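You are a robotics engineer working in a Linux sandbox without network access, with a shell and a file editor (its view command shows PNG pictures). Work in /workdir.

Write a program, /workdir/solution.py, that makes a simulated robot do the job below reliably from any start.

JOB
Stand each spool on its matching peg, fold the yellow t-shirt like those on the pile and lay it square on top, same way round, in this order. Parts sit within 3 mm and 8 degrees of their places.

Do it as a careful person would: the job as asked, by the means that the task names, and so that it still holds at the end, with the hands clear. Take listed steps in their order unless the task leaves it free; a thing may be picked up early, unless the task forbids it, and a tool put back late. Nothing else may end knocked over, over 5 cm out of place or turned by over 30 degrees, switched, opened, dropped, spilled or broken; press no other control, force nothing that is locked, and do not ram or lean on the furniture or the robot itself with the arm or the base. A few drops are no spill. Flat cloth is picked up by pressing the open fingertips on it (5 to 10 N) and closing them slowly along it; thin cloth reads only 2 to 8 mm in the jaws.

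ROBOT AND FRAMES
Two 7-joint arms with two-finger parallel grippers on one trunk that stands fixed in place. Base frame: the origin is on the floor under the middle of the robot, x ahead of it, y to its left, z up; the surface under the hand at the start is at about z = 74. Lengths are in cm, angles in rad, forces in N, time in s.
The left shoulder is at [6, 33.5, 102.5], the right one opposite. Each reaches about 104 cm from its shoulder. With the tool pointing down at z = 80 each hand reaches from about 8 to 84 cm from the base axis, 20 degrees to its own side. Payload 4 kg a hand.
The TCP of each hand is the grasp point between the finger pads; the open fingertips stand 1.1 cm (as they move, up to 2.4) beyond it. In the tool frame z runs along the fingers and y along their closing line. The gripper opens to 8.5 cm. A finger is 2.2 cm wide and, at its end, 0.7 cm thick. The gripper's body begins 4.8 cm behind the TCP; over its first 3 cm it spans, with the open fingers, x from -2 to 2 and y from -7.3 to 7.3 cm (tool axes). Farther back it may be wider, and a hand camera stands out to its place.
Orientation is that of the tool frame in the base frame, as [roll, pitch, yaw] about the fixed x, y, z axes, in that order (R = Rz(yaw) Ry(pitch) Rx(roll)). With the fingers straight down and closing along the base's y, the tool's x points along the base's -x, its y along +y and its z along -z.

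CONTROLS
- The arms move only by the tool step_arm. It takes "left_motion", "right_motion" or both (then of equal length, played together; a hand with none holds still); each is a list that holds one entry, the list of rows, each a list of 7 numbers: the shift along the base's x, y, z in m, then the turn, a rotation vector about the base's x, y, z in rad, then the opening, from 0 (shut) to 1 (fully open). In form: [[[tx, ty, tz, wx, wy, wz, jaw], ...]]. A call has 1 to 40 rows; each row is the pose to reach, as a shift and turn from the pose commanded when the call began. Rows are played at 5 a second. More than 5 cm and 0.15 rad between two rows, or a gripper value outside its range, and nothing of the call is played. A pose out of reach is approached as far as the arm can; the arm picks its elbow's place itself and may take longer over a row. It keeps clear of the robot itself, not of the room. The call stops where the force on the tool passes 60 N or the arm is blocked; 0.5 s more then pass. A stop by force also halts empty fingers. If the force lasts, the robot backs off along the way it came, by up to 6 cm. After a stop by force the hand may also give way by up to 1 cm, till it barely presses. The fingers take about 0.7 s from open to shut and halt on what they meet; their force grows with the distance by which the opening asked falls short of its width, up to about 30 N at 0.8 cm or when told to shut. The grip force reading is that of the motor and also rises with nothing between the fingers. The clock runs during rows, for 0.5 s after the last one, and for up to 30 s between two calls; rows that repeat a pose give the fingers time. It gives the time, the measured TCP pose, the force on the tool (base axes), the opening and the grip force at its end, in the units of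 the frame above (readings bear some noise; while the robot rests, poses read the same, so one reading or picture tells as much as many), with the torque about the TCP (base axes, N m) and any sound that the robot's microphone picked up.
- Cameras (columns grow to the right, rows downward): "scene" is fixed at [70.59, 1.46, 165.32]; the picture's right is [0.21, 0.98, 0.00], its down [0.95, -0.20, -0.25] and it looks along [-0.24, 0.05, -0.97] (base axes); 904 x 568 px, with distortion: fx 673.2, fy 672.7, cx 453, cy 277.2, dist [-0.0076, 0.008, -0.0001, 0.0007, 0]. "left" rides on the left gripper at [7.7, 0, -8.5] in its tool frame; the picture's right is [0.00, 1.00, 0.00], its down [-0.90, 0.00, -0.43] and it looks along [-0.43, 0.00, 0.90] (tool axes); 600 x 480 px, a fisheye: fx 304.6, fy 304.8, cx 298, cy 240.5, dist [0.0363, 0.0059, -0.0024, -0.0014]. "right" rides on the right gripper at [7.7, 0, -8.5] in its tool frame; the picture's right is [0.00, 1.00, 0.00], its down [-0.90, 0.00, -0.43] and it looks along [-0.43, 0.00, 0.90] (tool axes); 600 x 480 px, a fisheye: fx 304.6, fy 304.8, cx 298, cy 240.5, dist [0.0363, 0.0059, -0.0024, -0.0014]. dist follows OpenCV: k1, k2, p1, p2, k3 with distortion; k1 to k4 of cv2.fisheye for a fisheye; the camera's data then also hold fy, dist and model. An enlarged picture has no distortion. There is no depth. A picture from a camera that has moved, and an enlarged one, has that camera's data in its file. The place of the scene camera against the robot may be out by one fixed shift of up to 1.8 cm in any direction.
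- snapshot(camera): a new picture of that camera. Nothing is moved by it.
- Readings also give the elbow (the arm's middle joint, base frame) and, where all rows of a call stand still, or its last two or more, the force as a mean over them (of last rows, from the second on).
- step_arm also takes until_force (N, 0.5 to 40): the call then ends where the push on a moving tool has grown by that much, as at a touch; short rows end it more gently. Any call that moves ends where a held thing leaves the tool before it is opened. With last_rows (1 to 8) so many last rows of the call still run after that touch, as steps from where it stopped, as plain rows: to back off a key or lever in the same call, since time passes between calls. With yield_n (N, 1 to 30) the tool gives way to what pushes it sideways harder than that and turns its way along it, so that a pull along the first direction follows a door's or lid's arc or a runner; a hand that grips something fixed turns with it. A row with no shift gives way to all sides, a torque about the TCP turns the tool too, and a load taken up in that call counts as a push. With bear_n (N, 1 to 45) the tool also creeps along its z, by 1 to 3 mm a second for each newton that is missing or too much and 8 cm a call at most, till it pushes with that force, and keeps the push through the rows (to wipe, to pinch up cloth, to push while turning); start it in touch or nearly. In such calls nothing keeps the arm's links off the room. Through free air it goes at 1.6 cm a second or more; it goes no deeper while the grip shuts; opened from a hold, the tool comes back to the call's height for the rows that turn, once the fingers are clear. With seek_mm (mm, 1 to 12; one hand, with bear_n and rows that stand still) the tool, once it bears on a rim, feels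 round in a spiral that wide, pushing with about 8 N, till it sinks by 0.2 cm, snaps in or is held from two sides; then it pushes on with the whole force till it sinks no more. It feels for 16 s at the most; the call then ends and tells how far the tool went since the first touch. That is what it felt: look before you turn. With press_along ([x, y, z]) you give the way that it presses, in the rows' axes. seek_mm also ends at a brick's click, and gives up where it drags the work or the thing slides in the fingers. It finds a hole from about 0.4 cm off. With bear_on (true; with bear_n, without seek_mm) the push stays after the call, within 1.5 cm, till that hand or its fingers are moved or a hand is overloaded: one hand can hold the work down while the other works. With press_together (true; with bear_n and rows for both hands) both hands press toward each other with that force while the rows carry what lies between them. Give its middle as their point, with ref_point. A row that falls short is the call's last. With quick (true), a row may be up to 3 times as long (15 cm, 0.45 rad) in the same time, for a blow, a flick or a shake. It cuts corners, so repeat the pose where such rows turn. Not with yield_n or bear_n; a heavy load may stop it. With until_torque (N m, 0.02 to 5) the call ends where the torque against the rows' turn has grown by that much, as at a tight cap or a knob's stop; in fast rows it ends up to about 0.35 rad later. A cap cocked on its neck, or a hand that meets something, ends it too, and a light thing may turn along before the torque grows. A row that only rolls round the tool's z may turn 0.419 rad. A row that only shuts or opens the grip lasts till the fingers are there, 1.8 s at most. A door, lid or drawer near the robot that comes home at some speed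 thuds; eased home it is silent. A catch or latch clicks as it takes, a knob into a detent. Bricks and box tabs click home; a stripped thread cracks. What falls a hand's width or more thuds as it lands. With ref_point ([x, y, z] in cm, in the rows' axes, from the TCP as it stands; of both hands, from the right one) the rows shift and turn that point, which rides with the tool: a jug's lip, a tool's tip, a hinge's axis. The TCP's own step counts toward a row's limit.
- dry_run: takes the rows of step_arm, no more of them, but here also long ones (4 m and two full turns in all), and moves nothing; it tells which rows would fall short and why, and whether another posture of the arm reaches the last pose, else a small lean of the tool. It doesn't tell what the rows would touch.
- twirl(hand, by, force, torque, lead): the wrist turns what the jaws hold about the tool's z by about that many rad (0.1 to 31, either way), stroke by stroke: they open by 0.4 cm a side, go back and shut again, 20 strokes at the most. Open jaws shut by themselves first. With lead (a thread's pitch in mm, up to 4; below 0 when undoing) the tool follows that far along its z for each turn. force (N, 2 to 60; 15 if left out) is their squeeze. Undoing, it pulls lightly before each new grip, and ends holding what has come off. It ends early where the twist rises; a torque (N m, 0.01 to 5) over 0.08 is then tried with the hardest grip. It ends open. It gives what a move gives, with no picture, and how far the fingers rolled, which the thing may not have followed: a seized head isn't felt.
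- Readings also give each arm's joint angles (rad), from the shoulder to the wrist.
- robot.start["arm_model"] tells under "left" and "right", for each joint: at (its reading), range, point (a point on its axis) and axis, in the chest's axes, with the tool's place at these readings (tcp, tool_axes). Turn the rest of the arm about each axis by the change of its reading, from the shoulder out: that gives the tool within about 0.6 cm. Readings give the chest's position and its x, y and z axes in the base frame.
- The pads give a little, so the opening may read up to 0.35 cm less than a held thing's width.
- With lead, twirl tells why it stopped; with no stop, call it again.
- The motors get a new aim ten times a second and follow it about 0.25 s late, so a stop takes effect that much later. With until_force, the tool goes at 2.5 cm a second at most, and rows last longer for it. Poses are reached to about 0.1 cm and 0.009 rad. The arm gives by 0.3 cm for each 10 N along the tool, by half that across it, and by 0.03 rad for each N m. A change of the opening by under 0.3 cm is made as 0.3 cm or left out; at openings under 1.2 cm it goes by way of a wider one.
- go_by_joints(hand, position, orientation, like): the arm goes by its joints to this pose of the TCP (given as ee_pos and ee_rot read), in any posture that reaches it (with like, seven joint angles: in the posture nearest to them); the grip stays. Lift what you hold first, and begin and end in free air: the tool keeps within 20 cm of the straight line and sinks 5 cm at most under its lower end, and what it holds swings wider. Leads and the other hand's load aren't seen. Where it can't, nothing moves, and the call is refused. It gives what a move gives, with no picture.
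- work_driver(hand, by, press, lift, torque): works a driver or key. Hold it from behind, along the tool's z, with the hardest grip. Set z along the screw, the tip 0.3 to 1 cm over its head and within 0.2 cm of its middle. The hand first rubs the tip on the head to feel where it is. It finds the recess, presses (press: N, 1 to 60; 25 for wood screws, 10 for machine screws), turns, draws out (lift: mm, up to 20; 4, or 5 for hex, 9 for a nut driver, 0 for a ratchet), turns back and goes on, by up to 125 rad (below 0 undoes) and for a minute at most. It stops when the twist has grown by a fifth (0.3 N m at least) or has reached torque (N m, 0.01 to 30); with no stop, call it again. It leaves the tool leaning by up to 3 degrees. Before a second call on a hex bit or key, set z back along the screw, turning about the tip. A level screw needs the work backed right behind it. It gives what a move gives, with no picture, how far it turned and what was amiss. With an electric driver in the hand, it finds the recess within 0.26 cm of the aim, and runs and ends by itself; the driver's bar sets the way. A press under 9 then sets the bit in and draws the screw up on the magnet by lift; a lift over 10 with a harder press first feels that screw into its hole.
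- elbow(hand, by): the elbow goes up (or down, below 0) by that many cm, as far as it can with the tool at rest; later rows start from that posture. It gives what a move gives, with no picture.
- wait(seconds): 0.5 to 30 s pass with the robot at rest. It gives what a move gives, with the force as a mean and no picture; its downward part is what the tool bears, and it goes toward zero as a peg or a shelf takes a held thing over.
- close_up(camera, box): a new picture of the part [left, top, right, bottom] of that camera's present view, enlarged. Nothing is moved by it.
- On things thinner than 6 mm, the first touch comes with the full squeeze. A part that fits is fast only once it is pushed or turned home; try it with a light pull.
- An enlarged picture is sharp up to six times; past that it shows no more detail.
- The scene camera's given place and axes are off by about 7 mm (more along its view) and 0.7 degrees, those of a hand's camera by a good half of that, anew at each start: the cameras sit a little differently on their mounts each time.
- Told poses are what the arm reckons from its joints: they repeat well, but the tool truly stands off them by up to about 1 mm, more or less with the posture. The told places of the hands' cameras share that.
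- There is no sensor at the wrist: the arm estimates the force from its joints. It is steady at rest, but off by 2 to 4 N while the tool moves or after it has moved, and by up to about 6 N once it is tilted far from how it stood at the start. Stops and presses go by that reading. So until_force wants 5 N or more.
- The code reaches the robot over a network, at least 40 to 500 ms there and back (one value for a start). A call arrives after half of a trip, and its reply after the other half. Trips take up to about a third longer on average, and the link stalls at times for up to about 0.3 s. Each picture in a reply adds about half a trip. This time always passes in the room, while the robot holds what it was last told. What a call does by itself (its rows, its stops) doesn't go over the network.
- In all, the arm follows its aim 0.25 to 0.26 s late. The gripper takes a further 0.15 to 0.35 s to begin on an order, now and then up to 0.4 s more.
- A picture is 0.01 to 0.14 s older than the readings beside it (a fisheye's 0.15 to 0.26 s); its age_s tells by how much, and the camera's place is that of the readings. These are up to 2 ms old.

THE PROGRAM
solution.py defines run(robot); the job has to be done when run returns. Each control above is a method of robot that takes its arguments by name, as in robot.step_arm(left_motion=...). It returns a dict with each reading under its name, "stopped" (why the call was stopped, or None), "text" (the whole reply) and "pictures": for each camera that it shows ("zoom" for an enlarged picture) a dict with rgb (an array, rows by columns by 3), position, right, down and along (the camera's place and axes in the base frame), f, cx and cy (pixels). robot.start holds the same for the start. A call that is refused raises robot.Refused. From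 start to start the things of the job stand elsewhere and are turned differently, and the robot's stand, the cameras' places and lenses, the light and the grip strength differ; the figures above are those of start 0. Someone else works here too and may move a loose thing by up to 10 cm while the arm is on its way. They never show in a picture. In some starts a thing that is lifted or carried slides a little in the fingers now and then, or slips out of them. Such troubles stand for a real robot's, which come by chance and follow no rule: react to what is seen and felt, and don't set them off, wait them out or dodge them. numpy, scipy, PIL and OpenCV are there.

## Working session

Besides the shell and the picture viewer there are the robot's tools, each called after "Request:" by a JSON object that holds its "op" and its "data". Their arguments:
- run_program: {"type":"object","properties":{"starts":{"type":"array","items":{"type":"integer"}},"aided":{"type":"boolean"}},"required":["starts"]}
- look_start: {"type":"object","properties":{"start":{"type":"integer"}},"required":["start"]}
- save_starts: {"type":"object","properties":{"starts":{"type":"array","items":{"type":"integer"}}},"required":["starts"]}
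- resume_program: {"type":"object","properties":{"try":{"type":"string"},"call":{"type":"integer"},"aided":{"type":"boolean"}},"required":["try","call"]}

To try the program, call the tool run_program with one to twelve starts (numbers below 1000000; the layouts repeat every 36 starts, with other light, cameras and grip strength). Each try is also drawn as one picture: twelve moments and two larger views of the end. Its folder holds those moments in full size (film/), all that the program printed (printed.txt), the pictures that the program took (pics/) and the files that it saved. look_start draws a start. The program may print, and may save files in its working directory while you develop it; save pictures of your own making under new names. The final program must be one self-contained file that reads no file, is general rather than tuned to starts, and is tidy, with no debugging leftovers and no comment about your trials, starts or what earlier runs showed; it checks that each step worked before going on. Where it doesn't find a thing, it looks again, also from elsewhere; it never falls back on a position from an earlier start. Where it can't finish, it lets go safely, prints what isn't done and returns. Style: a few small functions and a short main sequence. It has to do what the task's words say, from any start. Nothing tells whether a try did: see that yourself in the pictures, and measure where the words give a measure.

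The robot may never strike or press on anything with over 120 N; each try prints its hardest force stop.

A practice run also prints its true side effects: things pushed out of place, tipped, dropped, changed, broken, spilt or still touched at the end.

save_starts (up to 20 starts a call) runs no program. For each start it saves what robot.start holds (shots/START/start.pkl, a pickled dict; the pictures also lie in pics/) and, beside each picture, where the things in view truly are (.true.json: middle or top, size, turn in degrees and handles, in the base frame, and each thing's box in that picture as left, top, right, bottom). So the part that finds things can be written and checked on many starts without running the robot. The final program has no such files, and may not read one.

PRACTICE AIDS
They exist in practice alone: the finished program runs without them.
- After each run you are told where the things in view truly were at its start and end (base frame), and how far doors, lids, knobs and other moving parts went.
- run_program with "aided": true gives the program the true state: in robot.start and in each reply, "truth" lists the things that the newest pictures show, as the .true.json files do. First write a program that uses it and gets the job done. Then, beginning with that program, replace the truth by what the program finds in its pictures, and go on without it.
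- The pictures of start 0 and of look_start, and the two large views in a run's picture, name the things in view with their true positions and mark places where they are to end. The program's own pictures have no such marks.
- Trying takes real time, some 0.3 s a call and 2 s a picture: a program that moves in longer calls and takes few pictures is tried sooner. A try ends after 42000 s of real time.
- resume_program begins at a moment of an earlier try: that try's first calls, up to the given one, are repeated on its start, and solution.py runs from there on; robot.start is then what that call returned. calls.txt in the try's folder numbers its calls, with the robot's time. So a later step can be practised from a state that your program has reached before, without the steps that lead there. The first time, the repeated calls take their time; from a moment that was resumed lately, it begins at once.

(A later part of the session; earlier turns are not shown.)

View /workdir/dev/o.jpg

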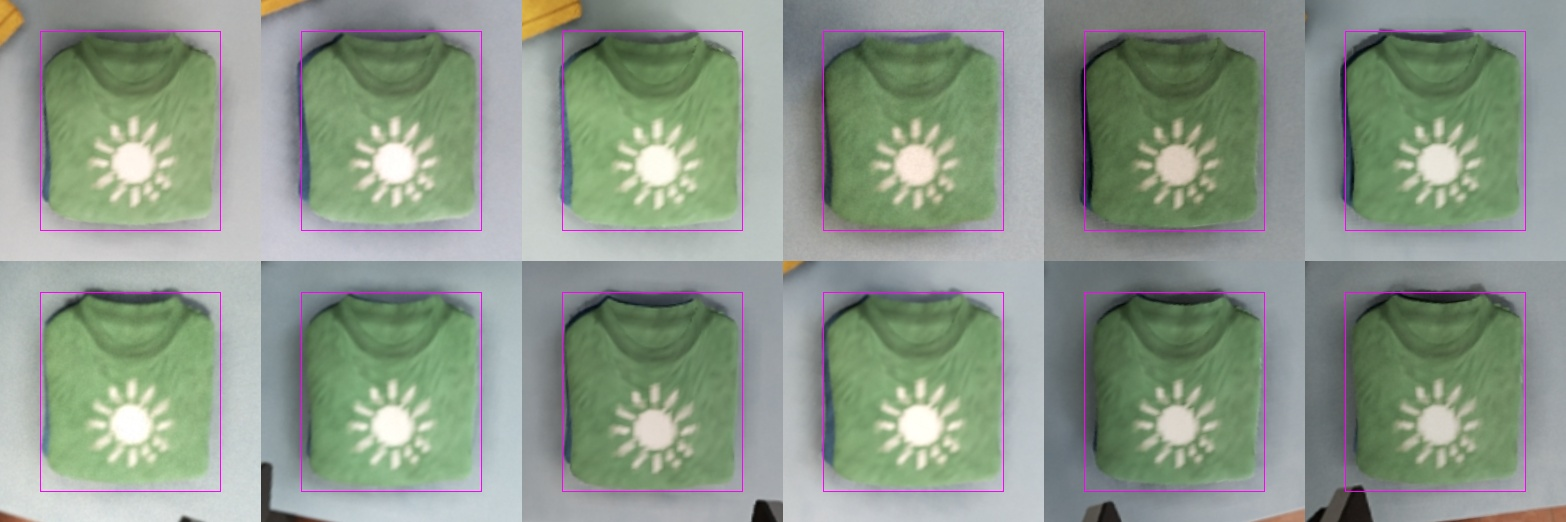

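```bash
cd /workdir; ls; ls src dev; cat src/a_motion.py; cat src/b_vision.py
```

```text
data
dev
pics
runs
shots
solution.py
src
start0
dev:
base.py
cam.py
cat.py
data.py
keep.sh
last.sh
layouts.pkl
mk.sh
mounts.pkl
o.jpg
o2.jpg
py
sheet.py
sheet_left0.jpg
sheet_left1.jpg
sheet_left2.jpg
sheet_right0.jpg
sheet_right1.jpg
sheet_right2.jpg
sheet_scene0.jpg
sheet_scene1.jpg
sheet_scene2.jpg
sv.py
t1.py
t2.py
t3.py
t4.py
t5.py
t6.py
t7.py
t8.py
t9.py
x.py
x_common.py

src:
a_motion.py
b_vision.py
c_spools.py
d_cloth_vision.py
z_debug.py
"""Stand the spools on their pegs, fold the yellow t-shirt and lay it on the pile.

Lengths are in cm, angles in rad, all in the base frame.
"""
from collections import namedtuple

import cv2
import numpy as np
from scipy.optimize import least_squares, linear_sum_assignment
from scipy.spatial.transform import Rotation

TABLE = 74.0
HANDS = ("left", "right")
SIDE = {"left": 1, "right": -1}
SHOULDER = {hand: np.array([6.0, 33.5 * side, 102.5]) for hand, side in SIDE.items()}
WRIST_REACH = 28.0, 71.0    # shoulder to wrist, with the elbow short of its limits
HOME_JOINTS = [-0.2, 0.35, -0.4, 1.55, 0.15, 1.3, -0.3]
WRIST_TO_TIP = 33.4
TCP_TO_TIP = 2.35           # with the fingers nearly shut
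OPEN = 8.5

# A hand pose is [x, y, z, yaw, lean, tilt, opening]; x, y, z lie between the fingertips.
# At yaw 0 the camera is on the robot's side of the hand and the jaws close along y.
# Lean swings the fingers toward the camera's side, tilt swings them along the closing line.
YAW, LEAN, TILT, WIDTH = 3, 4, 5, 6


class Failure(Exception):
    """A step can't be finished."""


# ---------------------------------------------------------------- motion

def pose(point, z, yaw, lean=0.0, tilt=0.0, width=OPEN):
    return np.array([point[0], point[1], z, yaw, lean, tilt, width], float)


def moved(p, by=(0.0, 0.0), up=0.0, **new):
    """A copy of a pose, shifted, and with any of z, yaw, lean, tilt and width replaced."""
    q = np.array(p, float)
    q[:3] += [by[0], by[1], up]
    for name, value in new.items():
        q[{"z": 2, "yaw": YAW, "lean": LEAN, "tilt": TILT, "width": WIDTH}[name]] = value
    return q


def heading(angle):
    return np.array([np.cos(angle), np.sin(angle)])


def bearing(vector):
    return np.arctan2(vector[1], vector[0])


def nearest(angle, to, period=2 * np.pi):
    """The angle, give or take whole periods, that lies nearest to another."""
    return (angle - to + period / 2) % period - period / 2 + to


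def easy_yaw(hand, point):
    """The yaw at which the wrist is in the middle of its range."""
    return bearing(point[:2] - SHOULDER[hand][:2]) + np.pi * SIDE[hand]


def rotation(p):
    return Rotation.from_euler("ZYX", [p[YAW] + np.pi, -p[LEAN], np.pi - p[TILT]])


def tcp(p):
    return p[:3] - TCP_TO_TIP * rotation(p).apply([0, 0, 1])


def reachable(hand, poses):
    wrists = [p[:3] - WRIST_TO_TIP * rotation(p).apply([0, 0, 1]) for p in poses]
    return all(WRIST_REACH[0] < np.linalg.norm(w - SHOULDER[hand]) < WRIST_REACH[1] for w in wrists)


def least_angle(hand, poses, name, first, last):
    """The lean or tilt nearest to first, on the way to last, at which all poses are in reach."""
    for angle in np.linspace(first, last, 25):
        if reachable(hand, [moved(p, **{name: angle}) for p in poses]):
            break
    return angle


def slanted(hand, p, least=0.0):
    """A pose with the fingers swung away from the shoulder, just so far that it is in reach."""
    away = heading(bearing(p[:2] - SHOULDER[hand][:2]) - p[YAW])
    for angle in np.arange(least, 1.0, 0.02):
        swing = np.sin(angle) * away
        q = moved(p, lean=np.arctan2(-swing[0], np.cos(angle)), tilt=np.arcsin(swing[1]))
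        if reachable(hand, [q]):
            break
    return q


def parked(hand):
    return pose((44, 44 * SIDE[hand]), 102, np.pi * SIDE[hand])


class Arms:
    """Moves the hands through poses and keeps track of where they were told to be."""

    def __init__(self, robot):
        self.robot = robot
        self.reading = robot.start
        self.mount = {hand: np.zeros(6) for hand in HANDS}
        self.aim = {}
        for hand in HANDS:
            gripping = self.reading[f"{hand}_grasp_force"] > 2
            self.aim[hand] = self.measured(hand, 0.0 if gripping else self.width(hand))

    def width(self, hand):
        return self.reading[f"{hand}_gripper_width"]

    def push(self, hand):
        return self.reading[f"{hand}_force"][2]

    def measured(self, hand, width=0.0):
        turn = Rotation.from_euler("xyz", self.reading[f"{hand}_ee_rot"])
        yaw, pitch, roll = turn.as_euler("ZYX")
        tip = self.reading[f"{hand}_ee_pos"] + TCP_TO_TIP * turn.apply([0, 0, 1])
        yaw = nearest(yaw + np.pi, easy_yaw(hand, tip))
        return pose(tip, tip[2], yaw, -pitch, (-roll) % (2 * np.pi) - np.pi, width)

    def play(self, paths, pressing=False, **options):
        """Plays one pose a row; tells whether the hands came to the last ones."""
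        count = max(len(path) for path in paths.values())
        paths = {hand: path + path[-1:] * (count - len(path)) for hand, path in paths.items()}
        for first in range(0, count, 40):
            parts = {hand: path[first:first + 40] for hand, path in paths.items()}
            rows = {f"{hand}_motion": [[self.row(hand, p) for p in part]] for hand, part in parts.items()}
            self.reading = self.robot.step_arm(**rows, **options)
            arrived = [self.settle(hand, part[-1], pressing) for hand, part in parts.items()]
            if not all(arrived):
                return False
        return True

    def row(self, hand, p):
        shift = (tcp(p) - tcp(self.aim[hand])) / 100
        turn = (rotation(p) * rotation(self.aim[hand]).inv()).as_rotvec()
        return [float(value) for value in (*shift, *turn, np.clip(p[WIDTH] / OPEN, 0, 1))]

    def settle(self, hand, goal, pressing):
        actual = self.measured(hand, goal[WIDTH])
        miss = np.linalg.norm(actual[:3] - goal[:3]) + 10 * np.linalg.norm(actual[3:6] - goal[3:6])
        stopped = bool(self.reading["stopped"])
        self.aim[hand] = actual if stopped or miss > (1.5 if pressing else 0.35) else goal
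        return not stopped and miss < 1.5

    def go(self, ways, step=4.0, **options):
        """Moves the hands together, in straight lines through their lists of poses."""
        paths = {hand: [self.aim[hand]] for hand in ways}
        for goals in zip(*ways.values()):
            gaps = [goal - path[-1] for goal, path in zip(goals, paths.values())]
            count = max(max(np.linalg.norm(gap[:3]) / step, np.linalg.norm(gap[3:6]) / 0.13) for gap in gaps)
            count = max(1, int(np.ceil(count)))
            for gap, path in zip(gaps, paths.values()):
                path += [path[-1] + gap * (k + 1) / count for k in range(count)]
        return self.play({hand: path[1:] for hand, path in paths.items()}, **options)

    def travel(self, goals, height):
        """Rises to a safe height, crosses over and comes to rest at the goals."""
        for _ in range(3):
            ways = {}
            for hand, goal in goals.items():
                start = self.aim[hand]
                ways[hand] = [moved(start, z=max(start[2], height)), moved(goal, z=max(goal[2], height)), goal]
            if self.go(ways):
                return True
            if self.reading["stopped"]:
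                height += 3
        return False

    def home(self, hand):
        """Parks an arm in the posture that leaves its wrist room to turn both ways."""
        goal = parked(hand)
        self.reading = self.robot.go_by_joints(hand=hand, position=tcp(goal).tolist(), like=HOME_JOINTS,
                                               orientation=rotation(goal).as_euler("xyz").tolist())
        self.aim[hand] = self.measured(hand, OPEN)

    def look(self, hand, where=None):
        if where is not None:
            self.travel({hand: where}, 90)
        return View(self.robot.snapshot(camera=hand)["pictures"][hand], self.mount[hand])


# ---------------------------------------------------------------- seeing

class View:
    """A hand camera's picture; mount is how far the camera is shifted and turned on the hand."""

    def __init__(self, picture, mount):
        told = np.array([picture["right"], picture["down"], picture["along"]])
        self.picture = picture
        self.place = picture["position"] + mount[:3] @ told
        self.axes = Rotation.from_rotvec(mount[3:]).as_matrix() @ told
        self.focus = np.array([picture["f"], picture["fy"]])
        self.middle = np.array([picture["cx"], picture["cy"]])

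    def bend(self, angle):
        return angle * np.polyval([*self.picture["dist"][::-1], 1], angle ** 2)

    def pixels(self, points):
        ray = (points - self.place) @ self.axes.T
        aside = np.linalg.norm(ray[..., :2], axis=-1, keepdims=True) + 1e-9
        angle = np.minimum(np.arctan2(aside, ray[..., 2:]), 1.4)
        return self.middle + self.focus * ray[..., :2] / aside * self.bend(angle)

    def spot(self, pixel, z):
        """Where the ray through a pixel comes to a height."""
        offset = (pixel - self.middle) / self.focus
        angles = np.linspace(0, 1.4, 300)
        angle = np.interp(np.linalg.norm(offset), self.bend(angles), angles)
        ray = np.append(np.sin(angle) * heading(bearing(offset)), np.cos(angle)) @ self.axes
        return (self.place + ray * (z - self.place[2]) / ray[2])[:2]

    def colours(self, spots, z):
        """The colours seen at a grid of x, y spots at a height; black outside the picture."""
        heights = np.broadcast_to(z, spots.shape[:2])[..., None]
        pixels = self.pixels(np.concatenate([spots, heights], -1)).astype(np.float32)
        return cv2.remap(self.picture["rgb"], pixels, None, cv2.INTER_LINEAR).astype(np.float32)


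def grid(centre, reach, scale):
    """A square of x, y spots round a centre, with so many to the cm."""
    steps = np.arange(-int(reach * scale), int(reach * scale) + 1) / scale
    return np.asarray(centre)[:2] + np.stack(np.meshgrid(steps, steps, indexing="ij"), -1)


def circles(centre, radii, angles):
    return centre + np.multiply.outer(radii, heading(angles).T)


def tinted(colours, hues, saturations):
    hue, saturation, value = cv2.split(cv2.cvtColor(colours, cv2.COLOR_RGB2HSV))
    return (((hue - hues[0]) % 360 < (hues[1] - hues[0]) % 360) & (value > 25)
            & (saturation >= saturations[0]) & (saturation <= saturations[1]))


def tint(colours):
    """Hue and saturation as a point in the colour circle."""
    hue, saturation, _ = cv2.split(cv2.cvtColor(colours, cv2.COLOR_RGB2HSV))
    return saturation[..., None] * np.stack([np.cos(np.radians(hue)), np.sin(np.radians(hue))], -1)


def typical_tint(samples):
    """The tint of most of the samples, leaving out black ones: fingers, or off the picture."""
    colours = np.concatenate([sample.reshape(-1, 1, 3) for sample in samples])
    lit = colours.max(-1) >= min(30, colours.max())
    return np.median(tint(colours)[lit], axis=0)


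def ring_mean(image, inner, outer, scale):
    """The mean of an image over a ring round each of its pixels."""
    distance = np.linalg.norm(grid((0, 0), outer, scale), axis=-1)
    ring = ((distance >= inner) & (distance <= outer)).astype(np.float32)
    return cv2.filter2D(image.astype(np.float32), -1, ring / ring.sum())


def peaks(score, spots, least, apart):
    """The spots where a score is highest, the best first."""
    score, found = score.copy(), []
    while score.max() > least:
        found.append(spots[np.unravel_index(score.argmax(), score.shape)])
        score[np.linalg.norm(spots - found[-1], axis=-1) < apart] = least
    return found
```

```bash
cd /workdir; cat src/c_spools.py; cat src/d_cloth_vision.py
```

```text
# ---------------------------------------------------------------- finding the spools

WOOD = (18, 54), (0.25, 0.74)       # hues and saturations
BOARD = TABLE + 1.6
SPOOL_HEIGHT = 4.0
PEG_PITCH = 4.6
SPOOL_AREA = np.array([62.0, 12.0])     # in front of the left arm

Spool = namedtuple("Spool", "spot top tint")


def find_holes(view, centre, reach, z):
    """The middles of spool tops at a height: dark holes in rings of bare wood."""
    spots = grid(centre, reach, 8)
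    colours = view.colours(spots, z)
    light = colours[..., 0] + 1
    ring = ring_mean(light, 0.7, 1.15, 8)
    even = ring_mean(light ** 2, 0.7, 1.15, 8) < 1.012 * ring ** 2
    wooden = (ring_mean(tinted(colours, *WOOD), 0.7, 1.15, 8) > 0.85) & (ring > 80)
    darkness = 1 - ring_mean(light, 0, 0.25, 8) / ring
    return [centre_hole(view, spot, z) for spot in peaks(darkness * (even & wooden), spots, 0.38, 2.0)]


def darkness(light, scale):
    """How much darker than its surroundings each pixel of a small spot is."""
    disc = cv2.getStructuringElement(cv2.MORPH_ELLIPSE, (int(1.5 * scale) | 1,) * 2)
    return 1 - light / cv2.morphologyEx(light, cv2.MORPH_CLOSE, disc)


def centre_hole(view, spot, z):
    for _ in range(3):
        spots = grid(spot, 1.5, 20)
        inside = np.linalg.norm(spots - spot, axis=-1) < 0.7
        dark = darkness(view.colours(spots, z)[..., 0] + 1, 20) * inside
        weight = np.clip(dark / (dark.max() + 1e-6) - 0.35, 0, 0.35) + 1e-9
        spot = np.tensordot(weight, spots, 2) / weight.sum()
    return spot


def close_hole(view, expected, z):
    """The hole of a spool near the fingers, where their shadow may lie on it; or None."""
    spots = grid(expected, 3, 15)
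    colours = view.colours(spots, z)
    dark = darkness(cv2.GaussianBlur(colours[..., 0], (5, 5), 0) + 1, 15)
    wooden = ring_mean(tinted(colours, (5, 54), (0.25, 0.9)), 0.6, 1.1, 15) > 0.75
    score = ring_mean(dark, 0, 0.3, 15) - ring_mean(dark, 0.55, 0.9, 15)
    found = peaks(score * wooden * (np.linalg.norm(spots - expected, axis=-1) < 1.5), spots, 0.35, 3)
    return centre_hole(view, found[0], z) if found else None


def gather(sightings, within):
    """Groups (view, spot) pairs by the thing that they show."""
    groups = []
    for view, spot in sightings:
        near = [group for group in groups if np.linalg.norm(group[0][1] - spot) < within]
        if near:
            near[0].append((view, spot))
        else:
            groups.append([(view, spot)])
    return groups


def fit_mount(groups, z):
    """The camera mount at which all views agree on where the spots are."""
    rays = [[(view.picture, view.pixels(np.append(spot, z))) for view, spot in group] for group in groups]

    def errors(mount):
        seen = [np.array([View(picture, mount).spot(pixel, z) for picture, pixel in group]) for group in rays]
        scatter = np.concatenate([spots - spots.mean(0) for spots in seen]).ravel()
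        return np.append(scatter / 0.04, mount / np.repeat([0.3, 0.006], 3))

    return least_squares(errors, np.zeros(6), loss="soft_l1", x_scale=np.repeat([0.3, 0.006], 3)).x


def survey(arms, hand, centre):
    """Views of an area from several places and sides."""
    side = SIDE[hand]
    return [arms.look(hand, slanted(hand, pose(centre + (x, y * side), z, yaw * side)))
            for x, y, z, yaw in ((-10, -3, 100, 1.6), (9, -5, 95, 1.6), (2, -3, 102, 3.1), (-4, 6, 100, 4.4))]


def sight_holes(views, z):
    sightings = [(view, spot) for view in views for spot in find_holes(view, SPOOL_AREA, 34, z)]
    return [group for group in gather(sightings, 2.4) if len(group) > 1]


def calibrate(arms, hand, centre):
    """Finds how a hand's camera sits on its mount from the standing spools."""
    views = survey(arms, hand, centre)
    groups = sight_holes(views, TABLE + SPOOL_HEIGHT)
    if groups:
        arms.mount[hand] = fit_mount(groups, TABLE + SPOOL_HEIGHT)
    return [View(view.picture, arms.mount[hand]) for view in views]


def find_spools(views):
    spools, guess = [], BOARD + SPOOL_HEIGHT - 0.8
    for group in sight_holes(views, guess):
        def spots(z):
            return np.array([view.spot(view.pixels(np.append(spot, guess)), z) for view, spot in group])

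        top = min(np.arange(guess - 1.2, guess + 4, 0.1), key=lambda z: spots(z).var(0).sum())
        spot = spots(top).mean(0)
        spools.append(Spool(spot, top, thread_tint(views, spot, top)))
    return spools


def thread_tint(views, spot, top):
    """The thread shows in the views that look at a spool from well to its side."""
    def slope(view):
        return np.linalg.norm(view.place[:2] - spot) / (view.place[2] - top)

    samples = []
    for view in views:
        if slope(view) >= min(0.35, max(map(slope, views))):
            facing = bearing(view.place[:2] - spot) + np.linspace(-0.6, 0.6, 7)
            heights = top - np.linspace(1.6, 3.0, 6)[:, None]
            samples.append(view.colours(circles(spot, np.full(6, 1.25), facing), heights))
    return typical_tint(samples)


def find_pegs(views, about):
    """The five pegs in their order along the holder, which points about that way."""
    spots = grid(SPOOL_AREA, 36, 4)
    wood = np.mean([tinted(view.colours(spots, BOARD), *WOOD) for view in views], 0).astype(np.float32)
    best, pegs = 0.25, None
    for angle in about + np.radians(np.arange(-90, 90, 2)):
        along, across = (np.abs(grid((0, 0), 14, 4) @ heading(angle + turn)) for turn in (0, np.pi / 2))
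        from_peg = np.hypot(nearest(along, 0, PEG_PITCH), across)
        board = (along < 11.8) & (across < 2.6)
        bare, discs = board & (from_peg > 2.05), board & (from_peg > 0.9) & (from_peg < 1.9)
        around = (along < 13.7) & (across < 4.5) & ((along > 12.4) | (across > 3.2))
        score = cv2.filter2D(wood, -1, bare / bare.sum() - discs / discs.sum() / 2 - around / around.sum())
        if score.max() > best:
            best, centre = score.max(), spots[np.unravel_index(score.argmax(), score.shape)]
            pegs = centre + np.outer(np.arange(-2, 3), PEG_PITCH * heading(angle))
    return pegs


def disc_tint(views, peg):
    return typical_tint([view.colours(circles(peg, [1.0, 1.3], np.arange(24) * np.pi / 12), BOARD) for view in views])


def centre_disc(view, peg, wanted):
    """The exact middle of the coloured disc round a peg, or None if it isn't there."""
    spots = grid(peg, 4.5, 10)
    alike = np.linalg.norm(tint(view.colours(spots, BOARD)) - wanted, axis=-1) < 0.16
    score = ring_mean(alike, 1.0, 2.05, 10) - ring_mean(alike, 2.05, 2.4, 10)
    found = peaks(score * (np.linalg.norm(spots - peg, axis=-1) < 2), spots, 0.4, 5)
    if not found:
        return None
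    middle, angles = found[0], np.arange(48) * np.pi / 24
    for radii in (np.arange(1.6, 2.5, 0.01), np.arange(1.75, 2.35, 0.01)):
        rays = circles(middle, radii, angles)
        colours = view.colours(rays, BOARD)
        change = np.linalg.norm(colours[14:] - colours[:-14], axis=-1)
        edge = rays[change.argmax(0) + 7, np.arange(len(angles))]
        middle = least_squares(lambda fit: np.linalg.norm(edge - fit[:2], axis=1) - fit[2], [*middle, 2.05],
                               loss="cauchy", f_scale=0.03).x[:2]
    return middle


# ---------------------------------------------------------------- placing the spools

GRIP_DEPTH = 3.1        # of the fingertips under a spool's top
CARRY = BOARD + 2 * SPOOL_HEIGHT - GRIP_DEPTH + 1.5


def holding(spot, top, yaw, lean, width=0.0):
    """The pose whose pads lie on the sides of a spool with that top."""
    return pose(spot - 2.4 * np.tan(lean) * heading(yaw), top - GRIP_DEPTH, yaw, lean, 0, width)


def peg_yaw(pegs):
    """The yaw at which the jaws close across the holder."""
    return nearest(bearing(pegs[-1] - pegs[0]), np.pi, np.pi)


def choose_grip(spool, peg, spools, pegs):
    """The yaw and lean that are in reach and leave the fingers most room beside a spool."""
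    obstacles = [(other.spot, 1.5) for other in spools if other is not spool]
    obstacles += [(spot, 2.4) for spot in np.linspace(pegs[0], pegs[-1], 9)]
    options = []
    for turn in np.linspace(-1.6, 1.6, 17):
        yaw = easy_yaw("left", spool.spot) + turn
        poses = [holding(spool.spot, top, yaw, 0) for top in (spool.top, CARRY + GRIP_DEPTH)]
        poses.append(pose(peg, CARRY, peg_yaw(pegs)))
        lean = least_angle("left", poses, "lean", 0.2, 0.65)
        fingers = spool.spot + np.outer([-2.9, 2.9], heading(yaw + np.pi / 2))
        room = min(np.linalg.norm(fingers - spot, axis=1).min() - radius for spot, radius in obstacles)
        in_reach = reachable("left", [moved(p, lean=lean) for p in poses])
        options.append((in_reach, min(room, 2.6) - 0.2 * abs(turn) - lean, yaw, lean))
    return max(options)[2:]


def holds_spool(arms):
    return 2.4 < arms.width("left") < 3.4


def pick_spool(arms, spool, yaw, lean):
    """Looks once more from just above a spool and lifts it; returns where it stood, or None."""
    hover = moved(holding(spool.spot, spool.top, yaw, lean, 4.6), z=CARRY)
    if not arms.travel({"left": hover}, CARRY):
        return None
    spot = close_hole(arms.look("left"), spool.spot, spool.top)
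    if spot is None:
        return None
    grip = holding(spot, spool.top, yaw, lean, 4.6)
    arms.go({"left": [moved(grip, z=CARRY - 1)]})
    if not arms.go({"left": [grip]}, step=1, until_force=9):
        return None
    arms.go({"left": [moved(grip, width=0)]})
    if holds_spool(arms) and arms.go({"left": [moved(grip, z=CARRY, width=0)]}, step=2) and holds_spool(arms):
        return spot
    return None


def seat_spool(arms, peg, wanted, yaw, lean):
    """Lines the held spool's hole up with a peg and lowers it; tells whether it went home."""
    top = CARRY + GRIP_DEPTH
    short = peg + 5 * heading(yaw)
    if not arms.go({"left": [holding(short, top, yaw, lean)]}, step=3) or not holds_spool(arms):
        return False
    view = arms.look("left")
    hole, peg = close_hole(view, short, top), centre_disc(view, peg, wanted)
    if hole is None or peg is None:
        DEBUG("NOT SEEN", hole, peg)
        return False
    seat = moved(arms.measured("left"), peg - hole, z=BOARD + SPOOL_HEIGHT - GRIP_DEPTH, yaw=yaw, lean=lean, tilt=0)
    DEBUG("hole off", hole - short, "peg", peg)
    arms.go({"left": [moved(seat, z=CARRY), moved(seat, up=3.9)]}, step=2)
    arms.go({"left": [moved(seat, up=-0.2)]}, step=0.5, until_force=7)
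    DEBUG("seat", arms.measured("left")[2] - seat[2], arms.reading["stopped"], arms.width("left"))
    return holds_spool(arms) and arms.measured("left")[2] < seat[2] + 1.4


def let_go(arms):
    here = moved(arms.aim["left"], width=4.6)
    arms.go({"left": [here]})
    arms.go({"left": [moved(here, z=max(here[2], CARRY))]}, step=2)


def set_down(arms, spot, yaw, lean):
    """Stands a held spool on the table, so that it can be taken afresh."""
    down = holding(spot, TABLE + SPOOL_HEIGHT, yaw, lean)
    arms.go({"left": [moved(arms.aim["left"], z=CARRY), moved(down, z=CARRY)]}, step=3)
    arms.go({"left": [moved(down, up=-0.2)]}, step=0.5, until_force=7)


def place_spool(arms, spool, k, spools, pegs, tints):
    yaw, lean = choose_grip(spool, pegs[k], spools, pegs)
    stood = pick_spool(arms, spool, yaw, lean)
    DEBUG("pick", k, spool.spot, stood, yaw, lean, arms.width("left"))
    seated = stood is not None and seat_spool(arms, pegs[k], tints[k], peg_yaw(pegs), lean)
    if stood is not None and not seated and holds_spool(arms):
        set_down(arms, stood, yaw, lean)
    let_go(arms)
    return seated


def match_spools(spools, tints):
    """Each peg's number with the spool of its colour."""
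    unlike = np.array([[np.linalg.norm(spool.tint - wanted) for spool in spools] for wanted in tints])
    pairs = zip(*linear_sum_assignment(unlike.reshape(len(tints), -1)))
    DEBUG("match", np.float64([unlike[k, j] for k, j in zip(*linear_sum_assignment(unlike.reshape(len(tints), -1)))]), np.float64([s.top for s in spools]))
    return {k: spools[j] for k, j in pairs}


def on_peg(spool, peg):
    return np.linalg.norm(spool.spot - peg) < 0.9 and abs(spool.top - BOARD - SPOOL_HEIGHT) < 0.7


def stand_spools(arms, views):
    """Puts the spools on their pegs until a survey shows them all there; returns the pegs."""
    axis, tints = 0.0, None
    for attempt in range(4):
        pegs = find_pegs(views, axis)
        if pegs is not None:
            axis = bearing(pegs[-1] - pegs[0])
            tints = tints or [disc_tint(views, peg) for peg in pegs]
            spools = find_spools(views)
            matched = match_spools(spools, tints)
            loose = [k for k, spool in matched.items() if not on_peg(spool, pegs[k])]
            if len(matched) == len(pegs) and not loose:
                return pegs
            if not loose:
                DEBUG("MISSING"); break
            for k in loose[::-1]:
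                if not place_spool(arms, matched[k], k, spools, pegs, tints):
                    DEBUG("FAILED", k)
                    break
                spools = [spool for spool in spools if spool is not matched[k]]
        views = survey(arms, "left", SPOOL_AREA + 3 * (attempt % 3) * heading(2.0 * attempt))
    raise Failure("not all spools are on their pegs")


# ---------------------------------------------------------------- finding the shirts

YELLOW = (28, 60), (0.48, 1.0)
GREEN = (70, 160), (0.16, 0.8)
PILE_TOP = TABLE + 4.1
FOLD = 9.3              # from the shirt's middle line to a side fold
FOLDED_LENGTH = 19.6

# Half of the open shirt's edge: along it from its middle toward the collar, and across.
HALF_SHIRT = np.array([(-20, 0), (-20, 15), (3.5, 15), (2.3, 18.5), (10.6, 23.3), (17.3, 9), (19.7, 5), (18.5, 0)])


class Place(namedtuple("Place", "centre angle")):
    """Where a shirt lies; the angle is the way that its collar points."""

    def at(self, along, across=0.0):
        return self.centre + along * heading(self.angle) + across * heading(self.angle + np.pi / 2)

    def within(self, spots):
        return (spots - self.centre) @ heading(self.angle + np.array([0, np.pi / 2]))


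def shirt_edge(left=np.inf, right=np.inf):
    """The shirt's edge with its sides folded in so far from its middle line."""
    return np.vstack([np.minimum(HALF_SHIRT, (np.inf, left)), np.minimum(HALF_SHIRT, (np.inf, right))[-2:0:-1] * (1, -1)])


def box_edge(length, width):
    return np.array([(-1, -1), (-1, 1), (1, 1), (1, -1)]) * (length / 2, width / 2)


def find_outline(view, near, z, colour):
    """The spots round the largest patch of a colour near a place, or None."""
    spots = grid(near, 50, 5)
    mask = cv2.morphologyEx(tinted(view.colours(spots, z), *colour).astype(np.uint8), cv2.MORPH_OPEN, np.ones((3, 3)))
    count, labels = cv2.connectedComponents(mask)
    areas = np.bincount(labels[np.linalg.norm(spots - near, axis=-1) < 24], minlength=count + 1)[1:] / 25
    if areas.max() < 130:
        return None
    contours, _ = cv2.findContours(np.uint8(labels == areas.argmax() + 1), cv2.RETR_EXTERNAL, cv2.CHAIN_APPROX_NONE)
    columns, rows = max(contours, key=len)[::2, 0].T
    return spots[rows, columns]


def off_edge(spots, edge):
    """How far each spot is from a closed line of corners."""
    sides = np.roll(edge, -1, axis=0) - edge
    offsets = spots[:, None] - edge
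    share = np.clip((offsets * sides).sum(-1) / ((sides ** 2).sum(-1) + 1e-9), 0, 1)
    return np.linalg.norm(offsets - share[..., None] * sides, axis=-1).min(1)


def middle_of(corners):
    moments = cv2.moments(np.float32(corners))
    return np.array([moments["m10"], moments["m01"]]) / moments["m00"]


def fit_edge(outline, edge, angles):
    """The place at which an edge best covers an outline, and how far they still differ."""
    def errors(fit):
        return off_edge(Place(fit[:2], fit[2]).within(outline), edge)

    starts = [[*Place(middle_of(outline), angle).at(*-middle_of(edge)), angle] for angle in angles]
    best = min((least_squares(errors, start, loss="soft_l1", f_scale=0.5, x_scale=[1, 1, 0.05]) for start in starts),
               key=lambda fit: fit.cost)
    return Place(best.x[:2], best.x[2]), np.percentile(errors(best.x), 99)
```

```bash
cd /workdir; cat src/z_debug.py; cat dev/x.py; cat dev/mk.sh; cat dev/keep.sh; cat dev/sv.py; cat dev/last.sh; cat dev/x_common.py
```

```text
import time as _time
VERBOSE = False
_play = Arms.play
def _logged(self, paths, pressing=False, **options):
    t = _time.time()
    ok = _play(self, paths, pressing, **options)
    if options.get('until_force') and not VERBOSE: return ok
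    if VERBOSE or not ok: print("  [%5.1f] n%d %.0fs %s %s" % (self.reading["clock"], max(map(len, paths.values())), _time.time() - t, "" if ok else "NOT-ARRIVED", ""),
          *["| %s %s e%s F%.1f w%.2f g%.0f" % (h[0], np.round(p[-1], 2).tolist(), np.round(self.measured(h)[:3] - p[-1][:3], 2).tolist(), self.push(h), self.width(h), self.reading[h + "_grasp_force"]) for h, p in paths.items()], flush=True)
    if not ok: print("   TEXT", " | ".join(l for l in self.reading["text"].split("\n") if not l.startswith(("left", "right", "chest", "clock")))[:250])
    return ok
Arms.play = _logged
def truth(arms):
    return {t["name"]: t for t in arms.reading.get("truth", [])}
def shirt_truth(arms, c=None, turn=0.0):
    t = truth(arms).get("yellow t-shirt")
    if not t: return print("shirt not in view")
    f = lambda p: np.round(p, 1).tolist()
    if c is not None:
        f = lambda p: np.round([(np.array(p[:2]) - c) @ heading(turn), (np.array(p[:2]) - c) @ heading(turn + np.pi / 2), p[2]], 1).tolist()
    print("  SHIRT c", f(t["centre"]), "top", t["top_z"], "open", t["lies_open"], "neck", f(t["neck"]), "corners", [f(p) for p in t["own_corners"]], flush=True)
def pile_truth(arms):
    print("  PILE", [(n.split()[1], t["centre"][:2], t.get("yaw_deg", t.get("turn"))) for n, t in truth(arms).items() if n.startswith("folded")], flush=True)

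def DEBUG(*a):
    print(*[np.round(x, 2).tolist() if isinstance(x, (float, np.ndarray, np.floating)) else [float(round(v, 2)) for v in x] if isinstance(x, list) and x and isinstance(x[0], (float, np.floating)) else x for x in a], flush=True)

THINGS, NOW = {}, {}
def spy(robot):
    import json
    snapshot = robot.snapshot
    def wrapped(**k):
        r = snapshot(**k)
        NOW.clear(); NOW.update({t["name"]: t for t in r.get("truth", [])})
        for n, t in NOW.items(): THINGS.setdefault(n, t)
        json.dump(THINGS, open("things.json", "w"))
        return r
    robot.snapshot = wrapped
def run(robot):
    spy(robot); arms = Arms(robot)
    for hand in HANDS:
        arms.home(hand)
    arms.look("right", pose((54, -45), 104, -np.pi, .35))
    views = calibrate(arms, "left", SPOOL_AREA)
    DEBUG("mount", arms.mount["left"][:3], np.degrees(arms.mount["left"][3:]))
    try:
        stand_spools(arms, views); print("DONE")
    except Failure as e:
        print(e)
#!/bin/bash
cd /workdir; cat src/[a-y]_*.py src/z_debug.py dev/x.py > solution.py; python3 -c "import ast;ast.parse(open('solution.py').read())"
#!/bin/bash
# keep.sh NNN : copy the pictures of a run to data/
cd /workdir; mkdir -p data; for r in runs/$1_*; do d=data/$(basename $r); mkdir -p $d; cp $r/pics/* $r/*.json $r/printed.txt $d/ 2>/dev/null; done; date
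import glob, json, numpy as np, cv2
from dev.cam import load
NAMES = ["red","white","blue","orange","green"]
def runs(pat="025_*"):
    for d in sorted(glob.glob("/workdir/data/"+pat)):
        T=json.load(open(d+"/things.json"))
        P={h:[load(f) for f in sorted(glob.glob(d+f"/*_{h}.png"))[1:]] for h in ("left","right")}
        yield d.split("_")[-1],T,P
#!/bin/bash
# last.sh cols height pattern... : contact sheet of the newest run
R=$(ls -d /workdir/runs/* | tail -1); c=$1; h=$2; shift; shift
cd $R/pics; f=""; for p in "$@"; do f="$f $(ls *$p*.png | grep -v '^000')"; done
python3 /workdir/dev/cat.py /workdir/dev/o.jpg $c $h $f; date

R = lambda p: {"right": p}
L = lambda p: {"left": p}
C, TURN = np.array([59.0, -51.8]), np.radians(-20)
def side(arms, box=(200, 120, 400, 320)):
    arms.reading = {**arms.reading, **arms.robot.close_up(camera="left", box=list(box))}
def pinch(arms, grips, inward):
    arms.travel({h: moved(p, up=5) for h, p in grips.items()}, 84)
    arms.go({h: [moved(p, up=1.5), moved(p, up=.6), p, p] for h, p in grips.items()}, step=3, pressing=True)
    paths = {}
    for h, p in grips.items():
        w = p[WIDTH]
        paths[h] = [moved(p, np.array(inward[h]) * f * (w - .4) / 2, .15 * f, width=(1 - f) * w) for f in [*np.linspace(0, 1 - 1.2 / w, 9)[1:], 1, 1]]
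    arms.play(paths, pressing=True)
def at(s, z, tilt, w=0, lat=0):
    return pose(C + s * heading(TURN) + lat * heading(TURN + np.pi / 2), z, -np.pi / 2 + TURN, 0, tilt, w)
def finish(arms):
    p = arms.aim["right"]; a = heading(TURN)
    arms.play(R([moved(p, up=.3, width=2)] + [moved(p, -a * k, .3, width=2) for k in (1, 2.5, 4, 5)] + [moved(p, -a * 5.5, k, width=2) for k in (2, 5, 9)]))
    side(arms)
    arms.go(R([pose(C + 5 * a, 98, TURN - np.pi, .1)]))
    arms.robot.snapshot(camera="right")
    arms.reading = {**arms.reading, **arms.robot.close_up(camera="right", box=[170, 80, 430, 340])}
    shirt_truth(arms, C, TURN)
def slanted(hand, spot, z, yaw, width, least=0.0):
    away = np.arctan2(*(spot - SHOULDER[hand][:2])[::-1])
    for angle in np.arange(least, 0.9, 0.02):
        h = np.sin(angle) * heading(away - yaw)
        lean, tilt = np.arctan2(-h[0], np.cos(angle)), np.arcsin(h[1])
        p = pose(spot, z + 0.9 * abs(np.sin(lean)) + 0.7 * abs(np.sin(tilt)), yaw, lean, tilt, width)
        if reachable(hand, [p]): break
    return p
```

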